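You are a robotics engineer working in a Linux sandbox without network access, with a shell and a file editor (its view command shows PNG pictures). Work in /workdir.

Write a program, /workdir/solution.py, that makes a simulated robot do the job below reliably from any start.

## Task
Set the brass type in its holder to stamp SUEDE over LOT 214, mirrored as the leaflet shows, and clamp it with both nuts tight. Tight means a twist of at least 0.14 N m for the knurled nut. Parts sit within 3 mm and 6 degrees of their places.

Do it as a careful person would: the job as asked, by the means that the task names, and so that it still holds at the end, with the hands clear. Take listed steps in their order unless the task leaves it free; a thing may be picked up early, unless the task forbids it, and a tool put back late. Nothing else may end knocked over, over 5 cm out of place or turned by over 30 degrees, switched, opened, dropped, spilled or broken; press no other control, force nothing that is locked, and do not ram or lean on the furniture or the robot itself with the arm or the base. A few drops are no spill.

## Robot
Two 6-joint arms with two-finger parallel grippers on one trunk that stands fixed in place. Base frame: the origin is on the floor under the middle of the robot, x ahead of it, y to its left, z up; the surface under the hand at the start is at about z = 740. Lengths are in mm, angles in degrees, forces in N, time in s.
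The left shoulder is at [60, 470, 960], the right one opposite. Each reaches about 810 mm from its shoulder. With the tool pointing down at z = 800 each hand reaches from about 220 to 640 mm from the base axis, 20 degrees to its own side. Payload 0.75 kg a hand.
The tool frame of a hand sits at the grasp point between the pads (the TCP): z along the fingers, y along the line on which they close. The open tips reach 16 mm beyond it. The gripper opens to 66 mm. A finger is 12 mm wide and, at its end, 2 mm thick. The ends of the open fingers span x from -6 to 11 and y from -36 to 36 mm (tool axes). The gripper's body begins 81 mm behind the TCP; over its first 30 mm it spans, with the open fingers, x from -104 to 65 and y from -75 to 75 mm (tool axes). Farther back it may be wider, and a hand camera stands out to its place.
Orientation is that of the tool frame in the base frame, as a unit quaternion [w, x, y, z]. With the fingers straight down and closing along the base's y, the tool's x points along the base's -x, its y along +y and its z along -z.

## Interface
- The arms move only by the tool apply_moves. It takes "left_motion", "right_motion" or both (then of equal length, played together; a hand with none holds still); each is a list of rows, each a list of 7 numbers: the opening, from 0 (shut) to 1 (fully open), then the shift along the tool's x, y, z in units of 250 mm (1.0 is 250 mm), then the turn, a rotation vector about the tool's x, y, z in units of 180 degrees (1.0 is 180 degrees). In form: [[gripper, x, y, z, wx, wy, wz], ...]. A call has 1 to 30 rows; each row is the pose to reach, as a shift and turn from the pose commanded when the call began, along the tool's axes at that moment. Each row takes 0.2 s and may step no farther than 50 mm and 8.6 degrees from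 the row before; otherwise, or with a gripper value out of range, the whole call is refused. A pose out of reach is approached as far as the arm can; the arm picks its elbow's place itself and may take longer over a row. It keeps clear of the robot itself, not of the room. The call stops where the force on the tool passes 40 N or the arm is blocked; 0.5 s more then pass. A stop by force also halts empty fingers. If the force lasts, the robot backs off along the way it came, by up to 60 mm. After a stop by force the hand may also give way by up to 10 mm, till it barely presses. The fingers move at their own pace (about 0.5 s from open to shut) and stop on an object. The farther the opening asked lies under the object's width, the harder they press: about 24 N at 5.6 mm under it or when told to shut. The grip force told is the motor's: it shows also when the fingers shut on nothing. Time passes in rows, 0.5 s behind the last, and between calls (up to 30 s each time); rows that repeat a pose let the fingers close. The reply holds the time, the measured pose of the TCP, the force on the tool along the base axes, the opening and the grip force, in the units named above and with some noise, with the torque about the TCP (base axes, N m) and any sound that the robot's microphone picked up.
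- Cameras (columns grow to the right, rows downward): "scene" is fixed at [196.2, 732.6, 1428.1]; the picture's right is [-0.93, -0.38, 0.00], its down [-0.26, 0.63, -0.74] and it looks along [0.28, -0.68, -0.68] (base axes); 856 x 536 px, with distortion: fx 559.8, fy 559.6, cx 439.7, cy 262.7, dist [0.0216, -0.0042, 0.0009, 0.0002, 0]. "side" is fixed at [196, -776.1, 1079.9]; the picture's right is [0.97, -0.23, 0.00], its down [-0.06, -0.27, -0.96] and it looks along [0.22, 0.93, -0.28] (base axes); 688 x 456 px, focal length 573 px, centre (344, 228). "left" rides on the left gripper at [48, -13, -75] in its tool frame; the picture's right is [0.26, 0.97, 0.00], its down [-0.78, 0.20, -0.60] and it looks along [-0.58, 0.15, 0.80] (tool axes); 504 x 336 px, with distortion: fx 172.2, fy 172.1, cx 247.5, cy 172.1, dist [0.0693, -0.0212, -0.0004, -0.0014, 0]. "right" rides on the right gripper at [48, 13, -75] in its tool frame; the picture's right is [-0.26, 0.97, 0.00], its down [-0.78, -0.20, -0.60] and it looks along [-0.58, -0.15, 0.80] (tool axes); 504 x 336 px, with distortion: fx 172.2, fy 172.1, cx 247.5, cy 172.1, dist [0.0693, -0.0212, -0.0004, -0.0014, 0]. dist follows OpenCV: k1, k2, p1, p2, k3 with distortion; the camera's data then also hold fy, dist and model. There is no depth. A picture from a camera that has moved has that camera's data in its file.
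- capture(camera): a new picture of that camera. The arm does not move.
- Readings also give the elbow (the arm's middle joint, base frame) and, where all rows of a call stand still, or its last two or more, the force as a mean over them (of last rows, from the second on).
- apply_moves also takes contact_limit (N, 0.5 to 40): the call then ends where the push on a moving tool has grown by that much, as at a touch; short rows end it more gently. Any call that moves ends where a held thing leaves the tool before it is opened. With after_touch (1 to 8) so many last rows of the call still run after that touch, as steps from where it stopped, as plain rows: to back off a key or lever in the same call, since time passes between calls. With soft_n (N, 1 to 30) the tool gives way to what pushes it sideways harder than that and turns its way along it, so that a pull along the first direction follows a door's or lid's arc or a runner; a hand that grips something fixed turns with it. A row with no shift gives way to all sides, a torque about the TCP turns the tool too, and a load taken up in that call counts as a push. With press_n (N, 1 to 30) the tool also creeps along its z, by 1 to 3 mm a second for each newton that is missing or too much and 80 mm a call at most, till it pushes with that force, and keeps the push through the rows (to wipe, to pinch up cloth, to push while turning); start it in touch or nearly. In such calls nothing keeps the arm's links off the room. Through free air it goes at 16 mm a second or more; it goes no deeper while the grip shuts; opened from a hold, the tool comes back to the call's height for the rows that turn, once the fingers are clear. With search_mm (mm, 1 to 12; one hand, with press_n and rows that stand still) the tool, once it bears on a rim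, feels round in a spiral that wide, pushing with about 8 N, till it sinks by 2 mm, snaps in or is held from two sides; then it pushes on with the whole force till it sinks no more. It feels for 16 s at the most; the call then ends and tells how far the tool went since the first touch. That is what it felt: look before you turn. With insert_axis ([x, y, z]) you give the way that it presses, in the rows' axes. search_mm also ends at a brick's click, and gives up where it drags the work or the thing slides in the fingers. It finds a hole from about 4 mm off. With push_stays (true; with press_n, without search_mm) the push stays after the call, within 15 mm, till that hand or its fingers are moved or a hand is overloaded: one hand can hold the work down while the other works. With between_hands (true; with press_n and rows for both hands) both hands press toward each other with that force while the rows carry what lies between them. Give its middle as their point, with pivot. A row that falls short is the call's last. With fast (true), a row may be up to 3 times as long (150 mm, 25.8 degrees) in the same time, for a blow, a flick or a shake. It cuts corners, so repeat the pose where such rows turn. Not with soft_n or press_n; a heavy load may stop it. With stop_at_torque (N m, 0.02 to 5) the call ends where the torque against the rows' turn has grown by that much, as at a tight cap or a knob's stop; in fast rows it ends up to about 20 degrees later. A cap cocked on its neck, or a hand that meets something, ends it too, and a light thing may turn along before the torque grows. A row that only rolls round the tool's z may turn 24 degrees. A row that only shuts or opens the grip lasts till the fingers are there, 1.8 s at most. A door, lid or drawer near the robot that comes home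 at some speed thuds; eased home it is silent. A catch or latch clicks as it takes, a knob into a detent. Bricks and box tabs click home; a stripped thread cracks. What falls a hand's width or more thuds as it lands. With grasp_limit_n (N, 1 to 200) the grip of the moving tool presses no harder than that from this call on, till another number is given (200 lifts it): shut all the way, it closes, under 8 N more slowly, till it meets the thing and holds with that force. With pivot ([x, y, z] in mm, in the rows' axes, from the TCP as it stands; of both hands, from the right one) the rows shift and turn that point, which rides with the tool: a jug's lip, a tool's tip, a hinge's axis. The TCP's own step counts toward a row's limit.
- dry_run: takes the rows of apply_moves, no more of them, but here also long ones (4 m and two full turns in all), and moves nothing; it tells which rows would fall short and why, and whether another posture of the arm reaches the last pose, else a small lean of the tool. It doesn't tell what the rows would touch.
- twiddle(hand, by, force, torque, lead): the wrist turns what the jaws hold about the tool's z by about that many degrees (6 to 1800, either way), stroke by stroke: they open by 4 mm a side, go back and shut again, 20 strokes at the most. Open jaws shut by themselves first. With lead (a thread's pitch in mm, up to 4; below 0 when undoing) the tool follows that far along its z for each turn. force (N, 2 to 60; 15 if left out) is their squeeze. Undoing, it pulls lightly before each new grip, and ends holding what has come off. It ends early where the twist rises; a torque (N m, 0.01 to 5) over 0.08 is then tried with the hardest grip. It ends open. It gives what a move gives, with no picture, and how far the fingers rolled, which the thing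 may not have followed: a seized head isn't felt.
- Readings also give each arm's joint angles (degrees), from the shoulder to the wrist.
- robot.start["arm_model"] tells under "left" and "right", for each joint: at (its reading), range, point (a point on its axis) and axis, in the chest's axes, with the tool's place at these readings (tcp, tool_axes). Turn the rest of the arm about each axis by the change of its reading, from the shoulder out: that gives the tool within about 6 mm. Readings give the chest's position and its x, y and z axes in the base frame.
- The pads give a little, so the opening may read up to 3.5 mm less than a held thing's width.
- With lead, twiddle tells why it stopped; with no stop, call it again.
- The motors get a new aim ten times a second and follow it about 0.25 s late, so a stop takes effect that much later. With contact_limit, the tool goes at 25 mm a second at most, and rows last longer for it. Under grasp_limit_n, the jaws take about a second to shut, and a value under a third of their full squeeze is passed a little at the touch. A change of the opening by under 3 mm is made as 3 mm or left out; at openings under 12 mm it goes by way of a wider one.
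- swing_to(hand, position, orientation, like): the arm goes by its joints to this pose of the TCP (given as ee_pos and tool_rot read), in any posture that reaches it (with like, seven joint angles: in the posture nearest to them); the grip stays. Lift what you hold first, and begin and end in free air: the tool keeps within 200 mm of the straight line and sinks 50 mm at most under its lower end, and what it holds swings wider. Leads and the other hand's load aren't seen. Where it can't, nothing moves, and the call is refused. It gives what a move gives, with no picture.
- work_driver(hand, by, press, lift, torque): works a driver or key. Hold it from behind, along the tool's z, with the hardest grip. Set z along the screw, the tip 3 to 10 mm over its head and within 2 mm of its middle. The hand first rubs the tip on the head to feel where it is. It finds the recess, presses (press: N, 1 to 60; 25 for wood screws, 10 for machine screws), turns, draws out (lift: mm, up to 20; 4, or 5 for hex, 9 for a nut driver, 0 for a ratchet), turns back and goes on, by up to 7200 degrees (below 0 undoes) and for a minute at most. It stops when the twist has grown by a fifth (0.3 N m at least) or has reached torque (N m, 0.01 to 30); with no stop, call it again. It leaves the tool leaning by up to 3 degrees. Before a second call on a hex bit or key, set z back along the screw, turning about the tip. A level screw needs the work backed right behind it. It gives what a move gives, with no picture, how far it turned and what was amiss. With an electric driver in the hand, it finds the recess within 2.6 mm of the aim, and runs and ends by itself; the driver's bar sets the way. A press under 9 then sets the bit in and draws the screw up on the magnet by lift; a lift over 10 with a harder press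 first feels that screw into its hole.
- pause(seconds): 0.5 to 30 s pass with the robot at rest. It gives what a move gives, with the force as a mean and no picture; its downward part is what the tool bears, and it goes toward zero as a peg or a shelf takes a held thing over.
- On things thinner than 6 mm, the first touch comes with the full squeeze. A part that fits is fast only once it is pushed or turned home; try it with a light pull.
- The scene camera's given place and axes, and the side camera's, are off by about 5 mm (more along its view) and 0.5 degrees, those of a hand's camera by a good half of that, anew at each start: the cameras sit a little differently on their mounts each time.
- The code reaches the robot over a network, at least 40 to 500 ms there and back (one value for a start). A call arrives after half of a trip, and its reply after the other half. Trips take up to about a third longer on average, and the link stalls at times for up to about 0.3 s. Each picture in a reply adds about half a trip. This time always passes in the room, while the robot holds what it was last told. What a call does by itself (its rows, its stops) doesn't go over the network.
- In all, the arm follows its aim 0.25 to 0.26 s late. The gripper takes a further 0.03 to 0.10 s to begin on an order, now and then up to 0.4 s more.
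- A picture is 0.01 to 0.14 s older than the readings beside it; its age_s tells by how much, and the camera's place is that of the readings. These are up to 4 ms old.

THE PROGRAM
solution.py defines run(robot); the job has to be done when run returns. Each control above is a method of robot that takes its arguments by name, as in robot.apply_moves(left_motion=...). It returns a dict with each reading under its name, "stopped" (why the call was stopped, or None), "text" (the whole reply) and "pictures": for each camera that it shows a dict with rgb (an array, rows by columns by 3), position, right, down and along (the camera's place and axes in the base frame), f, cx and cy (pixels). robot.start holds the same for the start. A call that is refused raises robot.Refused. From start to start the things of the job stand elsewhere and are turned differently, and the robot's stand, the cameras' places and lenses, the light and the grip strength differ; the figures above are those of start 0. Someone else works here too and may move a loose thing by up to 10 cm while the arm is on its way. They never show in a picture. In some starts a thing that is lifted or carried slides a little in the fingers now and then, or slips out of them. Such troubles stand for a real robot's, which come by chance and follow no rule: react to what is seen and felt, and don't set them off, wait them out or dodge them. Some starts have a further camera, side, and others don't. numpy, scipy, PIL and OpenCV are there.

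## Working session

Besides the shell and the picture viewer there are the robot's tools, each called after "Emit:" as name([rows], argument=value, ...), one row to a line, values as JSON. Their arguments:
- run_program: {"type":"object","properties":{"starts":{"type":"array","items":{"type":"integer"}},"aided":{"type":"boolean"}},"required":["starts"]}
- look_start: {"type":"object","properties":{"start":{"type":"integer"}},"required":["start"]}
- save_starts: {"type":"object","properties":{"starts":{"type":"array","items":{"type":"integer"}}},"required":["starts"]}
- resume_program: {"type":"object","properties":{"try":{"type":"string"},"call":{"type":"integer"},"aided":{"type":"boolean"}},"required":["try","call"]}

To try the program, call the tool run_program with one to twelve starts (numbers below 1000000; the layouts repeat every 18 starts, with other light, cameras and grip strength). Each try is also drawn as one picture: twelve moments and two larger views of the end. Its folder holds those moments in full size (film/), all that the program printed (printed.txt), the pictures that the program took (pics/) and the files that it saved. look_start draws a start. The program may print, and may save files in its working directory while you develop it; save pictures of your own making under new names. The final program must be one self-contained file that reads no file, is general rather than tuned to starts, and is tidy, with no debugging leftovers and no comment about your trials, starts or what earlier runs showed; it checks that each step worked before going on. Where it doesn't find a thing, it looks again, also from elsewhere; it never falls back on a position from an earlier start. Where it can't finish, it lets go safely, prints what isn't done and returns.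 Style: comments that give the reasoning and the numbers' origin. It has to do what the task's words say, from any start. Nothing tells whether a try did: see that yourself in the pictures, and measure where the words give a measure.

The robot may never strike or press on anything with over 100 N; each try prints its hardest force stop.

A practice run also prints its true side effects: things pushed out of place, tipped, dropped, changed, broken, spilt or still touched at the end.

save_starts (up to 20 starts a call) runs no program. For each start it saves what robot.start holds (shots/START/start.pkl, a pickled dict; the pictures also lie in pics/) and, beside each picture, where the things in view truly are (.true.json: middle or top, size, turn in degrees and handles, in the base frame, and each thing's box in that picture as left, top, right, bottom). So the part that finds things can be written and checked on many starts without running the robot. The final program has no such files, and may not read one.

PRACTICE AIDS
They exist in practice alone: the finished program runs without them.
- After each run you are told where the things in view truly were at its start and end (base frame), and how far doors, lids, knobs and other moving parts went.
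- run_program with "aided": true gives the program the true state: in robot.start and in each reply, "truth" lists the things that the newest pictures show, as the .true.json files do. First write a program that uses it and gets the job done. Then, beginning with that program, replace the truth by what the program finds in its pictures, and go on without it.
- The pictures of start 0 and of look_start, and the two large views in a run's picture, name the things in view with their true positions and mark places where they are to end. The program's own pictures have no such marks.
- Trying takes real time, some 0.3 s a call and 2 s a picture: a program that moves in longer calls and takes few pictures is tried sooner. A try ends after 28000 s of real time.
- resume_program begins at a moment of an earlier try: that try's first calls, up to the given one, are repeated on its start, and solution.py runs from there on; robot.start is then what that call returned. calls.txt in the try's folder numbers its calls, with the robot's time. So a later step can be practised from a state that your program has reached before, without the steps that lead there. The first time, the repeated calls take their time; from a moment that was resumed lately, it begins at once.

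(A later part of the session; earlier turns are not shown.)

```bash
                self.travel(arm, self.hover(start), NUT + RELEASE + 1)
                self.check_holder([arm.look()])
                arm.approach(self.stroke_for(nut)[1], 20 * Z, 4)
            height = self.measure_nut(arm.look(), nut)
            nut.T = self.holder.T @ pose([x, 0, max(height, NUT_HOME)])
            arm.settle(self.stroke_for(nut)[1], 0.7, 1.0, 4 * Z)
            arm.grip(0)
            say('  stroke', arm.name, 'lean', round(180 - tilt(arm.tool)), stroke, 'gap', arm.gap, apply(self.local(arm.tool), TIP * Z) - x * X)  # DEV
            if not NUT - 4.5 < arm.gap < NUT + 1:
                raise Trouble("the fingers missed the nut")
            # Quickly while it is surely off the bar, then feeling for the twist.
            quick = np.clip((height - NUT_HOME - 0.9) / PITCH * 360, 0, stroke)
            if quick > 0:
                arm.spin(quick, stop_at_torque=0.2)
            tight = quick < stroke and self.tighten(arm, stroke - quick)
            arm.grip(NUT + RELEASE + 1)
            turned += stroke
            nut.T = self.holder.T @ pose([x, 0, max(height - stroke / 360 * PITCH, NUT_HOME)])
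            if tight:
                if self.measure_nut(arm.look(), nut) > NUT_HOME + 1.5:
                    raise Trouble("a nut binds before it meets the bar")
                self.let_go()
                return
        raise Trouble("a nut does not get tight")


def run(robot):
    job = Job(robot)
    steps = [("finding the parts", lambda: job.insist(job.survey)),
             ("setting the type", job.set_type),
             ("laying on the bar", lambda: job.insist(job.set_bar)),
             ("tightening the first nut", lambda: job.insist(job.set_nut, STUD_X)),
             ("tightening the second nut", lambda: job.insist(job.set_nut, -STUD_X))]
    try:
        while steps:
            say('STEP', steps[0][0]); job.layout and checkpoint(job, steps[0][0])  # DEV
            steps[0][1]()
            steps.pop(0)
    except Trouble as trouble:
        print(f"Not done: {', '.join(name for name, _ in steps)} ({trouble}).")
    job.astray = []
    try:
        job.insist(lambda: job.active and (job.recover(), job.park(job.active)))
    except Trouble as trouble:
        print(f"The hand could not be taken clear ({trouble}).")
E
python3 - <<'E'
exec(open('/workdir/ed.py').read())
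sub('src/dev.py','def run(robot):','''def truth_miss(b,name,T):
    """estimate minus the nearest true thing, in the frame tied to the holder"""
    rep=b.robot.log[-1][2]
    if not rep.get('truth'): return ''
    th=rep['truth']; th=th['things'] if isinstance(th,dict) else th
    h=[t for t in th if 'holder' in t['name']]
    if h and 'off' not in DUMP and b.holder: DUMP['off']=(apply(b.holder.T,[0,-3.1,0])-h[0]['centre'])*[1,1,0]
    if 'off' not in DUMP or not th: return ''
    t=min(th,key=lambda t:norm(T[:3,3]-DUMP['off']-t['centre']))
    return f"true{T[:3,3]-DUMP['off']-t['centre']} yaw {wrap(yaw(T)-t['yaw'],180):.0f} tilt {tilt(T):.0f}/{t['tilt']}"
real_run=run
def main(spy): real_run(spy)
def run(robot):''')
sub('src/dev.py',"tag=getattr(v,'tag',None))","tag=getattr(v,'tag',None),load=getattr(v,'load',None))")
sub('src/dev.py',"    b.active={a.name:a","    b.astray=[]; b.placed={k:b.fitted[i] for k,i in s.get('placed',{}).items()}; b.origin=s.get('origin')\n    b.active={a.name:a")
sub('src/dev.py',"if k not in('robot','arms',","if k not in('placed','astray','robot','arms',")
sub('src/dev.py',"more=more,","more=more,origin=b.origin,placed={k:b.fitted.index(t) for k,t in b.placed.items() if t in b.fitted},")
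sub('build.sh','cat src/[0-9]*.py > solution.py',"cat src/[0-9]*.py | grep -v '# DEV$' > solution.py")
sub('lib.py',"from mont import mont","from mont import mont\nsay=print; truth_miss=lambda *a:''; checkpoint=lambda *a:0")
E
sed -i 's/P=Planner(b,bar,\[b.holder.T@pose(\[0,0,21\]/P=Planner(b,bar,[b.holder.T@pose([0,0,32]/' m32.py; sed -i 's/b.rest=None; //; s/    try:/    b.rest=Thing("rest",bar.T)\n    try:/' m32.py; python3 m32.py
```

```text
0 [535.0, 70.0, 758.0] -90.0 [375.0, 50.0, 759.0] -8.0 left lean 7 roll 0 [586. 471.]
1 [576.0, 160.0, 758.0] -84.0 [413.0, 146.0, 759.0] 159.0 left lean 7 roll 0 [404. 556.]
2 [534.0, 104.0, 758.0] -83.0 [416.0, 55.0, 759.0] -87.0 left lean 0 roll 0 [571. 484.]
3 [599.0, 59.0, 758.0] -98.0 [487.0, 6.0, 759.0] -83.0 left lean 23 roll 9 [589. 566.]
4 [533.0, 173.0, 758.0] -89.0 [407.0, 170.0, 759.0] -90.0 left lean 0 roll 0 [516. 410.]
5 [591.0, 34.0, 758.0] -84.0 [490.0, 15.0, 759.0] -89.0 left lean 38 roll 0 [590. 568.]
6 [604.0, 57.0, 758.0] -94.0 [456.0, 72.0, 759.0] -93.0 left lean 23 roll 9 [604. 510.]
7 [552.0, 151.0, 758.0] -90.0 [400.0, 200.0, 759.0] -1.0 left lean 0 roll 0 [502. 372.]
8 [541.0, 89.0, 758.0] -95.0 [390.0, 48.0, 759.0] 1.0 left lean 7 roll 0 [589. 491.]
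9 [555.0, 62.0, 758.0] -97.0 [369.0, 76.0, 759.0] -99.0 left lean 15 roll 0 [551. 449.]
10 [593.0, 123.0, 758.0] -100.0 [437.0, 184.0, 759.0] -174.0 left lean 23 roll 0 [417. 536.]
11 [576.0, 137.0, 758.0] -83.0 [419.0, 88.0, 759.0] -173.0 left lean 7 roll 0 [480. 576.]
12 [569.0, 121.0, 758.0] -84.0 [478.0, 115.0, 759.0] -91.0 left lean 7 roll 0 [604. 500.]
13 [545.0, 147.0, 758.0] -84.0 [422.0, 130.0, 759.0] -77.0 left lean 0 roll 0 [567. 431.]
14 [535.0, -30.0, 758.0] -90.0 [409.0, -38.0, 759.0] -91.0 left lean 30 roll 0 [493. 552.]
15 [588.0, 121.0, 758.0] -83.0 [457.0, 170.0, 759.0] -90.0 left lean 15 roll 0 [551. 453.]
16 [536.0, -51.0, 758.0] -94.0 [445.0, -16.0, 759.0] -88.0 right lean -38 roll 0 [537. 556.]
17 [657.0, 73.0, 758.0] -93.0 [501.0, 83.0, 759.0] 92.0 left lean 25 roll 23 [534. 646.]
```

```bash
cd /workdir && wc -l src/*.py && cat build.sh
```

```text
    93 src/10_util.py
   200 src/20_camera.py
    43 src/25_hand.py
   304 src/30_arm.py
   180 src/40_shapes.py
    56 src/45_fit.py
   203 src/50_find.py
    86 src/55_layout.py
   324 src/60_bench.py
   181 src/65_plan.py
   176 src/70_handle.py
   347 src/80_job.py
    73 src/dev.py
  2266 total
#!/bin/bash
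# build.sh [exp.py ...]: development build; build.sh final: the plain program
cd /workdir
if [ "$1" = final ]; then cat src/[0-9]*.py | grep -v '# DEV$' > solution.py; else cat src/[0-9]*.py src/dev.py "$@" > solution.py; fi
python3 -m py_compile solution.py
```

```bash
cd /workdir && cat src/70_handle.py src/80_job.py
```

```text
# ---------------------------------------------------------------- taking and putting down

class Handler(Bench):
    """Moves loose things, checking by picture and by the fingers' gap at each step."""

    def screened(self, view, subject):
        """The view without the load and the small things that may stand before the subject."""
        things = [thing for thing in self.loose + self.fitted if thing is not subject]
        if subject.name not in ("holder", "bar"):
            things = [thing for thing in things if thing.name != "bar"
                      and norm(thing.at - view.eye) < norm(subject.at - view.eye)]
        if self.held:
            things.append(self.held.moved(view.arm.tool))
        return view.without([solid for thing in things for solid in thing.solids])

    def confirm(self, view, thing):
        """Sharpens a thing's pose from a close picture, and reads a type that has been stood up."""
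        views = [self.screened(view, thing)]
        level = tilt(thing.T) < 3
        if thing.kind == "type" and level:
            unread = thing.name == "type"
            seen = read_face(views, thing.T, (-10, 0, 10) + (170, 180, 190) * unread, FLAT)
            T, score, there = seen.T, seen.score, (unread or seen.name == thing.name) and seen.score > 0.85
            if there:
                thing.name, thing.shape = seen.name, seen.shape
        else:
            T, score = refine(views, thing.shape, thing.T, FLAT if level else (3, 3, 0.3, 2, 2, 6), axes=np.eye(3))
            there = score > 0.22 and looks_like(views, Thing(thing.name, T, thing.shape))
        say('  confirm', thing.name, (T - thing.T)[:3, 3], round(score, 2), there, truth_miss(self, thing.name, T))  # DEV
        if thing.name == "bar":         # this one view hardly shows where it lies lengthwise
            slid = (inv(thing.T) @ T)[0, 3]
            T, there = T @ pose(-slid * X), there and abs(slid) < 2.5
        if not there:
            raise Lost(thing)
        thing.T = T

    def grasp(self, thing, move):
        """Shuts the fingers on a thing and returns its pose in the tool frame; None, with the
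        hand still open, if it lies otherwise than planned."""
        arm, planned = move.arm, thing.T
        self.travel(arm, self.hover(thing.T @ move.grasp @ pose(-30 * Z)), move.width + APPROACH)
        self.confirm(arm.look(), thing)
        if norm((thing.T - planned)[:3, 3]) > 3 or angle(thing.T, planned) > 4 and thing.kind != "nut":
            return None
        if thing.kind == "nut":         # its turn about its own axis means nothing
            thing.T = pose(thing.at, planned[:3, :3])
        goal = thing.T @ move.grasp
        arm.approach(goal @ pose(-Z), -30 * goal[:3, 2], 5)
        if norm((arm.tool - goal)[:3, 3]) > 6:
            raise Lost(thing)
        arm.settle(goal, 1.3, 0.7 if thing.name == "bar" else 1.2, -6 * goal[:3, 2])
        arm.grip(0)
        say('  grasp', thing.name, arm.name, 'lean', round(180 - tilt(arm.tool)), 'width', move.width, 'gap', arm.gap, 'final', move.final, (inv(goal) @ arm.tool)[:3, 3])  # DEV
        if not move.width - 4.5 < arm.gap < move.width + 1.5:
            raise Lost(thing)

        # The pads centre the thing and turn it flat to them.
        T = inv(arm.tool) @ thing.T
        R = turn(np.cross(T[:3, :3] @ move.line, Y))
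        T = pose(PAD_X * X + TIP * Z, R) @ pose(-PAD_X * X - TIP * Z) @ T
        return shifted(T, -apply(T, move.middle)[1] * Y)

    def fetch(self, thing, goals, lean_cost=1.0):
        """Brings a thing into the hand, in a grip that suits one of its goals; returns that move."""
        for _ in range(8):
            move = Planner(self, thing, goals, lean_cost).first_move()
            T = self.grasp(thing, move)
            if T is not None:
                self.loose.remove(thing)
                self.held, self.origin = Thing(thing.name, T, thing.shape), move.arm.tool
                self.rise()
                if move.final:
                    return move
                thing = self.put_down(move)
        raise Trouble(f"the {thing.name} does not come to lie well")

    def rise(self, **options):
        """Up to where the hand may travel; at the end of the arm's reach, also inward."""
        arm = self.active
        height = (self.hover(arm.tool, self.load_points(), arm.gap) - arm.tool)[2, 3]
        inward = unit((arm.shoulder - arm.tool[:3, 3]) * [1, 1, 0])
        for slope in (0, 0.15, 0.5):
            top = shifted(arm.tool, height * (Z + slope * inward))
            if arm.slack(top) > min(arm.slack(arm.tool), 0) - 4:
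                break
        if height > 1:
            arm.line(top, **options)

    def carry(self, goal):
        """Takes the load to above a tool pose, and looks at how it sits in the fingers now."""
        arm = self.active
        self.travel(arm, self.hover(goal, self.load_points(), arm.gap))
        view = arm.look()
        self.check_load(view)
        return view

    def check_load(self, view):
        """Measures the load's pose in the fingers, for it may have slid or swung."""
        tool, held = view.arm.tool, self.held
        if view.arm.gap < 4:
            raise Trouble(f"the {held.name} has slipped out of the fingers")
        freedom = (0.02, 0.7, 0.5, 3, 8, 1) if held.name == "bar" else (1, 0.7, 1, 1, 6, 1)
        T, score = refine([view], held.shape, tool @ held.T, freedom, (9, 6, 5, 4, 3, 2, 2), tool[:3, :3])
        say('  load', held.name, (inv(tool) @ T - held.T)[:3, 3], deg(turn_of((inv(tool) @ T)[:3, :3] @ held.T[:3, :3].T)), round(score, 2), 'gap', view.arm.gap, truth_miss(self, held.name, T))  # DEV
        view.load = held.name, held.T  # DEV
        if score < 0.2:
            raise Trouble(f"the {held.name} does not sit well in the fingers")
        held.T = inv(tool) @ T

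    def let_go(self):
        """Opens the hand and draws it back. Returns the load, if any, as it was let go."""
        arm = self.active
        if arm.opening == 0:
            arm.grip(arm.gap + RELEASE + 1)
        thing, self.held = self.held and self.held.moved(arm.tool), None
        back = arm.tool @ pose(-30 * Z)
        if arm.slack(back) > -4 and self.room(back, arm.gap) > min(self.room(arm.tool, arm.gap), 3):
            arm.line(back, step=10, ease=False, learning=0)
        self.rise(learning=0)
        return thing

    def lower(self, goal):
        self.active.line(shifted(goal, 6 * Z), ease=False, learning=0)
        self.active.line(shifted(goal, -0.3 * Z), step=3, learning=0)

    def put_down(self, move):
        self.carry(move.target @ inv(self.held.T))
        self.lower(move.target @ inv(self.held.T))
        thing = self.let_go()
        thing.T = pose([*thing.at[:2], move.rest[2, 3]], move.rest[:3, :3])
        self.loose.append(thing)
        self.confirm(move.arm.look(), thing)
        return thing

    def check_holder(self, views):
        """Follows the holder, which may have shifted, and all that is in it."""
        views = [self.screened(view, self.holder) for view in views]
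        T, score = refine(views, self.holder.shape, self.holder.T, FLAT)
        say('  holder', (T - self.holder.T)[:2, 3], round(yaw(T @ inv(self.holder.T)), 2), round(score, 2), [view.located is not None for view in views])  # DEV
        if score < 0.25:
            raise Lost(self.holder)
        self.move_holder(T)

    def recover(self):
        """Brings the hand into free air, open and empty; a load goes back to where it was taken."""
        arm = self.active
        if not arm:
            return
        if self.held and arm.gap > 4 and arm.opening == 0:
            self.rise(learning=0)
            arm.resync()
            self.travel(arm, self.hover(self.origin, self.load_points(), arm.gap))
            self.lower(shifted(self.origin, Z))
        if self.held:
            self.astray.append(self.held.moved(arm.tool))
        self.let_go()
        arm.resync()

    def insist(self, step, *details):
        """Runs a step again after each trouble, having looked anew for what went astray."""
        trouble = None
        for _ in range(8):
            try:
                if trouble:
                    self.recover()
                while self.astray:
                    self.search(self.astray.pop())
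                return step(*details)
            except (Trouble, self.robot.Refused) as error:
                say('TROUBLE', error)  # DEV
                trouble = str(error)
                if isinstance(error, Lost):
                    self.astray.append(error.thing)
        raise Trouble(trouble)


# ---------------------------------------------------------------- the job

# The leaflet's two lines, with the red stripe toward the setter: each is set from right to left.
LINES = {ROW_Y: ("S", "U", "E", "D", "E"), -ROW_Y: ("L", "O", "T", "spacer", "2", "1", "4")}
SYMMETRIC = ("O", "1", "spacer", "bar")         # the same after a half turn
GLYPH_TOP = 13 + FACE - POCKET_DEPTH            # heights over the holder's top
NUT_HOME, NUT_ON_TIP = BAR_HEIGHT + NUT_HEIGHT / 2, 16.3
PITCH = 1.0
# Over the 0.14 N m asked by the reading's friction and twice its scatter, and under the 0.3 at
# which a nut rolls out of the pads. Past its seat a nut takes 0.015 N m more for each degree.
TIGHT = 0.23
# Places to try in turn (mm) where a hole does not find its stud at once.
FEELING = [0 * Z] + [about(Z, 135 * k) @ X * (0.6 + 0.08 * k) for k in range(8)]


class Job(Handler):

    def __init__(self, robot):
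        super().__init__(robot)
        self.placed = {}        # the thing last put at each place of the holder

    def at_place(self, place):
        thing = self.placed.get(place)
        return thing if thing in self.fitted else None

    def fit(self, place, thing):
        self.placed[place] = thing
        self.fitted.append(thing)
        return thing

    def local(self, T):
        return inv(self.holder.T) @ T

    def find(self, name):
        """A loose thing by its name. Type that lies with its face hidden is stood up and read."""
        kind, searched = "type" if name in SORTS else name, False
        while not (things := [thing for thing in self.loose if thing.name == name]):
            unread = [thing for thing in self.loose if thing.name == kind]
            if unread:
                likeliest = min(unread, key=lambda thing: abs(np.ptp(thing.shape.corners[:, 0]) - WIDTH[name]))
                self.put_down(self.fetch(likeliest, []))
            elif searched:
                raise Trouble(f"no {name} was found")
            else:
                searched = True
                self.search_everywhere(kind)
        return things[0]

    # ---- a load over its seat, which is a pose in the holder's axes

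    def tool_for(self, seat, shift):
        return self.holder.T @ shifted(seat, shift) @ inv(self.held.T)

    def offset(self, seat):
        return (self.local(self.active.tool @ self.held.T) - seat)[:3, 3]

    def bring(self, thing, seats, lean_cost=1.0):
        """Carries a thing to above one of the seats, and returns that one."""
        if thing.name in SYMMETRIC:
            seats = [seat @ pose(R=about(Z, half)) for seat in seats for half in (0, 180)]
        move = self.fetch(thing, [self.holder.T @ seat for seat in seats], lean_cost)
        seat = self.local(move.target)
        self.check_holder([self.carry(self.tool_for(seat, 0))])
        return seat

    def line_up(self, seat, shift, sideways, height):
        """Brings the load exactly to the seat plus a shift, after a last look from there."""
        arm = self.active
        arm.approach(self.tool_for(seat, shift + Z), 7 * Z)
        view = arm.look()
        self.check_load(view)
        self.check_holder([view])
        arm.approach(self.tool_for(seat, shift), 6 * Z)
        arm.settle(self.tool_for(seat, shift), sideways, height)

    # ---- the type

    @staticmethod
    def seat_of(y, index):
        """The rows are 1.4 mm shorter than their pockets; each piece is pushed to the right."""
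        *before, name = LINES[y][:index + 1]
        x = POCKET_END - sum(WIDTH[other] for other in before) - WIDTH[name] / 2
        return pose([x, y, -POCKET_DEPTH - SHAPES[name].corners[:, 2].min()])

    def set_piece(self, y, index):
        name = LINES[y][index]
        seat = self.bring(self.find(name), [self.seat_of(y, index)])
        arm, outward = self.active, np.sign(y)
        last, hemmed = index == len(LINES[y]) - 1, self.at_place((y, index + 1))

        def move_to(*shift):
            arm.line(self.tool_for(seat, shift), step=2.5, learning=0)

        # It comes down clear of its neighbour. The last one has no such room in the pocket, so
        # it closes up the row while still over the rim, and slides down the neighbour's side.
        for dy in (0.1, 0.7, -0.6, 1.3, -1.2):
            dx = -0.7 if hemmed else -3
            self.line_up(seat, np.array([dx, dy * outward, POCKET_DEPTH + 2]), 0.6, 1.2)
            over = self.offset(seat)  # DEV
            if last:
                dx = 1.5
                move_to(dx, dy * outward, POCKET_DEPTH + 1.5)
            move_to(dx, dy * outward, -1.5)
            say('  over', over, 'down', self.offset(seat))  # DEV
            if self.offset(seat)[2] < 3:
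                break
        else:
            raise Trouble(f"the {name} does not go into its pocket")
        # Against its neighbour, and against the outer wall to leave the bar the most room.
        move_to(0 if last or hemmed else 2.5, 2 * outward, 0.7)
        say('  slid', self.offset(seat))  # DEV
        move_to(self.offset(seat)[0], self.offset(seat)[1], -0.5)
        self.fit((y, index), self.let_go()).T = self.holder.T @ seat
        self.check_pieces([arm.look()], [(y, index)])

    def check_pieces(self, views, places):
        """Raises Lost for a piece that also further pictures do not show well seated."""
        self.check_holder(views)
        for place in places:
            thing, shown = self.at_place(place), views
            while not self.well_seated(shown, thing, self.seat_of(*place)):
                if len(shown) > len(views) + 2:
                    raise Lost(thing)
                shown = self.look_round(thing.at, 110, 1, shown)

    def well_seated(self, views, thing, seat):
        views = [self.screened(view, thing) for view in views]
        T, score = refine(views, thing.shape, thing.T, (2, 1, 1, 2, 2, 3))
        there = score > 0.15 if thing.name == "spacer" else glyph_match(views, thing.name, T) > 0.75
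        miss = self.local(T) @ inv(seat)
        say('  seated', thing.name, (self.local(T) - seat)[:3, 3], round(tilt(miss), 1), round(wrap(yaw(miss), 180), 1), round(score, 2), thing.name != 'spacer' and round(glyph_match(views, thing.name, T), 2), len(views))  # DEV
        # A row that is not closed up leaves its pieces short of their seats by the play at most.
        if there and (abs(self.local(T) - seat)[:3, 3] < [2.3, 1.8, 1.8]).all() and max(
                tilt(miss), abs(wrap(yaw(miss), 180))) < 5:
            thing.T = T
            return True
        return False

    def set_type(self):
        places = [(y, index) for y, names in LINES.items() for index in range(len(names))]

        def proofread():
            for place in places:
                if not self.at_place(place):
                    self.set_piece(*place)
            self.check_pieces(self.look_round(self.holder.at, 120, 3), places)

        for place in places:
            say('PIECE', LINES[place[0]][place[1]]); checkpoint(self, f'piece{places.index(place)}')  # DEV
            self.insist(lambda: self.at_place(place) or self.set_piece(*place))
        self.insist(proofread)

    # ---- the bar

    def measure_bar(self, bar, guesses):
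        """Fits the bar to a close picture of each end, starting from the best of the guesses."""
        views = [self.look_at(apply(bar.T, x * X), 110) for x in (STUD_X, -STUD_X)]
        screened = [self.screened(view, bar) for view in views]
        T, score = max((refine(screened, bar.shape, guess, (3, 3, 1, 2, 1, 3)) for guess in guesses),
                       key=lambda fit: fit[1])
        say('  bar', apply(self.local(T), [[82, 0, 0], [-82, 0, 0]]).ravel(), round(score, 2), truth_miss(self, 'bar', T))  # DEV
        if score < 0.3:
            raise Lost(bar)
        bar.T = T
        if bar in self.fitted:
            self.check_holder(views)
            bar.T = T

    def drop_bar(self):
        """The fingers have to stay above the glyphs, so the bar falls the last bit onto its studs."""
        bar = self.find("bar")
        self.measure_bar(bar, [bar.T])
        seat = self.bring(bar, [pose([0, 0, 32])])
        arm = self.active
        points = np.vstack([finger_points(arm.gap + RELEASE, [0]).reshape(-1, 3), self.load_points()])
        lowest = apply(self.local(self.tool_for(seat, 0)), points)[:, 2].min()
        self.line_up(seat, (GLYPH_TOP + 1.2 - lowest) * Z, 0.4, 0.7)
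        say('  drop from', self.offset(seat) + [0, 0, 32])  # DEV
        self.fit("bar", self.let_go())

    def guide_bar(self, bar, holes):
        """Takes the bar by its higher end, beyond the type, and feels it onto its studs."""
        high = np.argmax(holes[:, 2])
        move = Planner(self, bar, [shifted(bar.T, -min(holes[high, 2] - BAR_HEIGHT, 8) * Z)],
                       holds=pinches(bar, (68, -68)[high])).first_move()
        arm, T = move.arm, self.grasp(bar, move)
        if T is None:
            return
        start = self.local(arm.tool)
        holes = apply(start @ T, [STUD_X * X, -STUD_X * X])
        span = holes[0] - holes[1]
        straight = pose(R=about(Z, -deg(np.arctan(span[1] / span[0])))) @ pose(-holes.mean(0) * [1, 1, 0])
        fall = holes[high, 2] - BAR_HEIGHT / 2
        for shift in FEELING:
            over = self.holder.T @ shifted(straight @ start, shift + Z)
            arm.approach(over, 4 * Z, learning=0.2)
            arm.line(shifted(over, -min(fall, 12) * Z), step=2.5, learning=0)
            say('  guided', (self.local(arm.tool) - straight @ start)[:3, 3], fall)  # DEV
            if (start - self.local(arm.tool))[2, 3] > min(fall, 12) - 4:
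                break
        self.let_go()

    def set_bar(self):
        if not self.at_place("bar"):
            self.drop_bar()
        bar = self.at_place("bar")
        for _ in range(5):
            # Each end lies on the holder, on its stud's tip or on the type.
            heights = np.array([0, STUD_HEIGHT, GLYPH_TOP + 1]) + BAR_HEIGHT / 2
            self.measure_bar(bar, [self.holder.T @ pose([0, 0, (a + b) / 2], turn(Y * (b - a) / 2 / STUD_X))
                                   for a, b in itertools.product(heights, repeat=2)])
            holes = apply(self.local(bar.T), [STUD_X * X, -STUD_X * X])
            if holes[:, 2].max() < BAR_HEIGHT / 2 + 1.8:
                return
            self.guide_bar(bar, holes)
        raise Trouble("the bar does not go down over its studs")

    # ---- the nuts

    def start_nut(self, x):
        """Sets a nut on the stud's tip, into whose chamfer it sinks by 2.5 mm, and turns it on."""
        seat = self.bring(self.find("nut"), [pose([x, 0, NUT_ON_TIP], about(Z, degrees) @ about(X, flip))
                                             for degrees in range(0, 360, 20) for flip in (0, 180)], 30)
        arm = self.active
        for shift in FEELING:
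            self.line_up(seat, shift + 4 * Z, 0.4, 0.8)
            over = self.offset(seat)  # DEV
            arm.line(self.tool_for(seat, shift - 1.2 * Z), step=2, learning=0)
            say('  over', over, 'down', self.offset(seat))  # DEV
            if self.offset(seat)[2] < 1.2:
                break
        else:
            raise Trouble("the nut does not find its stud")
        self.held = None
        nut = self.fit(x, Thing("nut", self.holder.T @ pose([x, 0, NUT_ON_TIP])))
        rolls = self.free_rolls(arm, arm.joints_for(arm.tool), nut)
        if rolls[0] - 10 < deg(arm.q[5]) < rolls[1]:
            arm.spin(rolls[1] - deg(arm.q[5]), stop_at_torque=0.2)
        arm.grip(NUT + RELEASE + 1)

    def free_rolls(self, arm, q, nut):
        """The widest range of the wrist's roll in which the hand is clear and its pads stay
        within 5 degrees of upright."""
        rolls = np.arange(-160, 161, 4)
        poses = np.array([arm.tool_at(np.r_[q[:5], rad(roll)]) for roll in rolls])
        free = ((arm.slack(poses) > -3) & (abs(poses[:, 2, 1]) < np.sin(rad(5)))
                & (self.room(poses, NUT + RELEASE + 1, [nut, self.at_place("bar")]) > 1))
        runs, _ = ndimage.label(free)
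        widest = rolls[runs == np.argmax(np.bincount(runs, free))]
        return (widest[0], widest[-1]) if free.any() else (0, 0)

    def stroke_for(self, nut):
        """The arm, the tool's pose at the start of a stroke and the stroke's length in degrees.
        The tool's axis goes through the nut, and leans only as far as the reach demands."""
        for lean, arm in itertools.product(range(30), sorted(self.arms, key=lambda arm: arm is not self.active)):
            outward = unit((nut.at - arm.shoulder) * [1, 1, 0])
            T = pose(nut.at, about(np.cross(outward, Z), lean) @ from_above(np.cross(Z, outward)))
            q = arm.joints_for(T @ pose((2 - TIP) * Z))
            if (q[:5] > LOWEST[:5]).all() and (q[:5] < HIGHEST[:5]).all():
                first, last = self.free_rolls(arm, q, nut)
                if last - first > 20:
                    # The fingertips' lowest corner stays 2 mm above the nut's underside.
                    T = arm.tool_at(np.r_[q[:5], rad(first)])
                    lowest = apply(T, finger_points(NUT, [0]).reshape(-1, 3))[:, 2].min()
                    return arm, T @ pose(Z * (lowest - nut.at[2] + NUT_HEIGHT / 2 - 2)), last - first
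        raise Trouble("the nut cannot be reached")

    def measure_nut(self, view, nut):
        """Its height over the holder, to about 0.5 mm."""
        self.check_holder([view])
        T, score = refine([view], nut.shape, nut.T, (0.3, 0.3, 2, 1, 1, 0.01))
        say('  nut', self.local(T)[:3, 3], round(score, 2), truth_miss(self, 'nut', T))  # DEV
        if score < 0.2 or not looks_like([view], nut):
            raise Lost(nut)
        return self.local(T)[2, 3]

    def tighten(self, arm, stroke):
        """Turns in small steps until the twist says tight (True) or the stroke is used up."""
        twists = [0, 0, 0]
        while stroke > 0:
            step = 2 if twists[-1] > 0.1 else 7
            arm.spin(step)
            stroke -= step
            twists.append(arm.twist)
            if np.mean(twists[-3:]) > TIGHT:
                say('  twists', np.array(twists[-12:]), arm.gap)  # DEV
                return True
        say('  twists', np.array(twists[3:]).mean(), np.array(twists[3:]).max(), arm.gap)  # DEV
        return False

    def set_nut(self, x):
        if not self.at_place(x):
            self.start_nut(x)
        nut, turned = self.at_place(x), 0
        while turned < 360 * ((NUT_ON_TIP - NUT_HOME) / PITCH + 4):
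            arm, start, stroke = self.stroke_for(nut)
            if arm is self.active and norm((arm.tool - start)[:3, 3]) < 8 and arm.tool[:3, 2] @ start[:3, 2] > 0.998:
                arm.spin(deg(arm.joints_for(start) - arm.q)[5])
            else:
                self.let_go() if self.active else None
                self.travel(arm, self.hover(start), NUT + RELEASE + 1)
                self.check_holder([arm.look()])
                arm.approach(self.stroke_for(nut)[1], 20 * Z, 4)
            height = self.measure_nut(arm.look(), nut)
            nut.T = self.holder.T @ pose([x, 0, max(height, NUT_HOME)])
            arm.settle(self.stroke_for(nut)[1], 0.7, 1.0, 4 * Z)
            arm.grip(0)
            say('  stroke', arm.name, 'lean', round(180 - tilt(arm.tool)), stroke, 'gap', arm.gap, apply(self.local(arm.tool), TIP * Z) - x * X)  # DEV
            if not NUT - 4.5 < arm.gap < NUT + 1:
                raise Trouble("the fingers missed the nut")
            # Quickly while it is surely off the bar, then feeling for the twist.
            quick = np.clip((height - NUT_HOME - 0.9) / PITCH * 360, 0, stroke)
            if quick > 0:
                arm.spin(quick, stop_at_torque=0.2)
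            tight = quick < stroke and self.tighten(arm, stroke - quick)
            arm.grip(NUT + RELEASE + 1)
            turned += stroke
            nut.T = self.holder.T @ pose([x, 0, max(height - stroke / 360 * PITCH, NUT_HOME)])
            if tight:
                if self.measure_nut(arm.look(), nut) > NUT_HOME + 1.5:
                    raise Trouble("a nut binds before it meets the bar")
                self.let_go()
                return
        raise Trouble("a nut does not get tight")


def run(robot):
    job = Job(robot)
    steps = [("finding the parts", lambda: job.insist(job.survey)),
             ("setting the type", job.set_type),
             ("laying on the bar", lambda: job.insist(job.set_bar)),
             ("tightening the first nut", lambda: job.insist(job.set_nut, STUD_X)),
             ("tightening the second nut", lambda: job.insist(job.set_nut, -STUD_X))]
    try:
        while steps:
            say('STEP', steps[0][0]); job.layout and checkpoint(job, steps[0][0])  # DEV
            steps[0][1]()
            steps.pop(0)
    except Trouble as trouble:
        print(f"Not done: {', '.join(name for name, _ in steps)} ({trouble}).")
    job.astray = []
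    try:
        job.insist(lambda: job.active and (job.recover(), job.park(job.active)))
    except Trouble as trouble:
        print(f"The hand could not be taken clear ({trouble}).")
```

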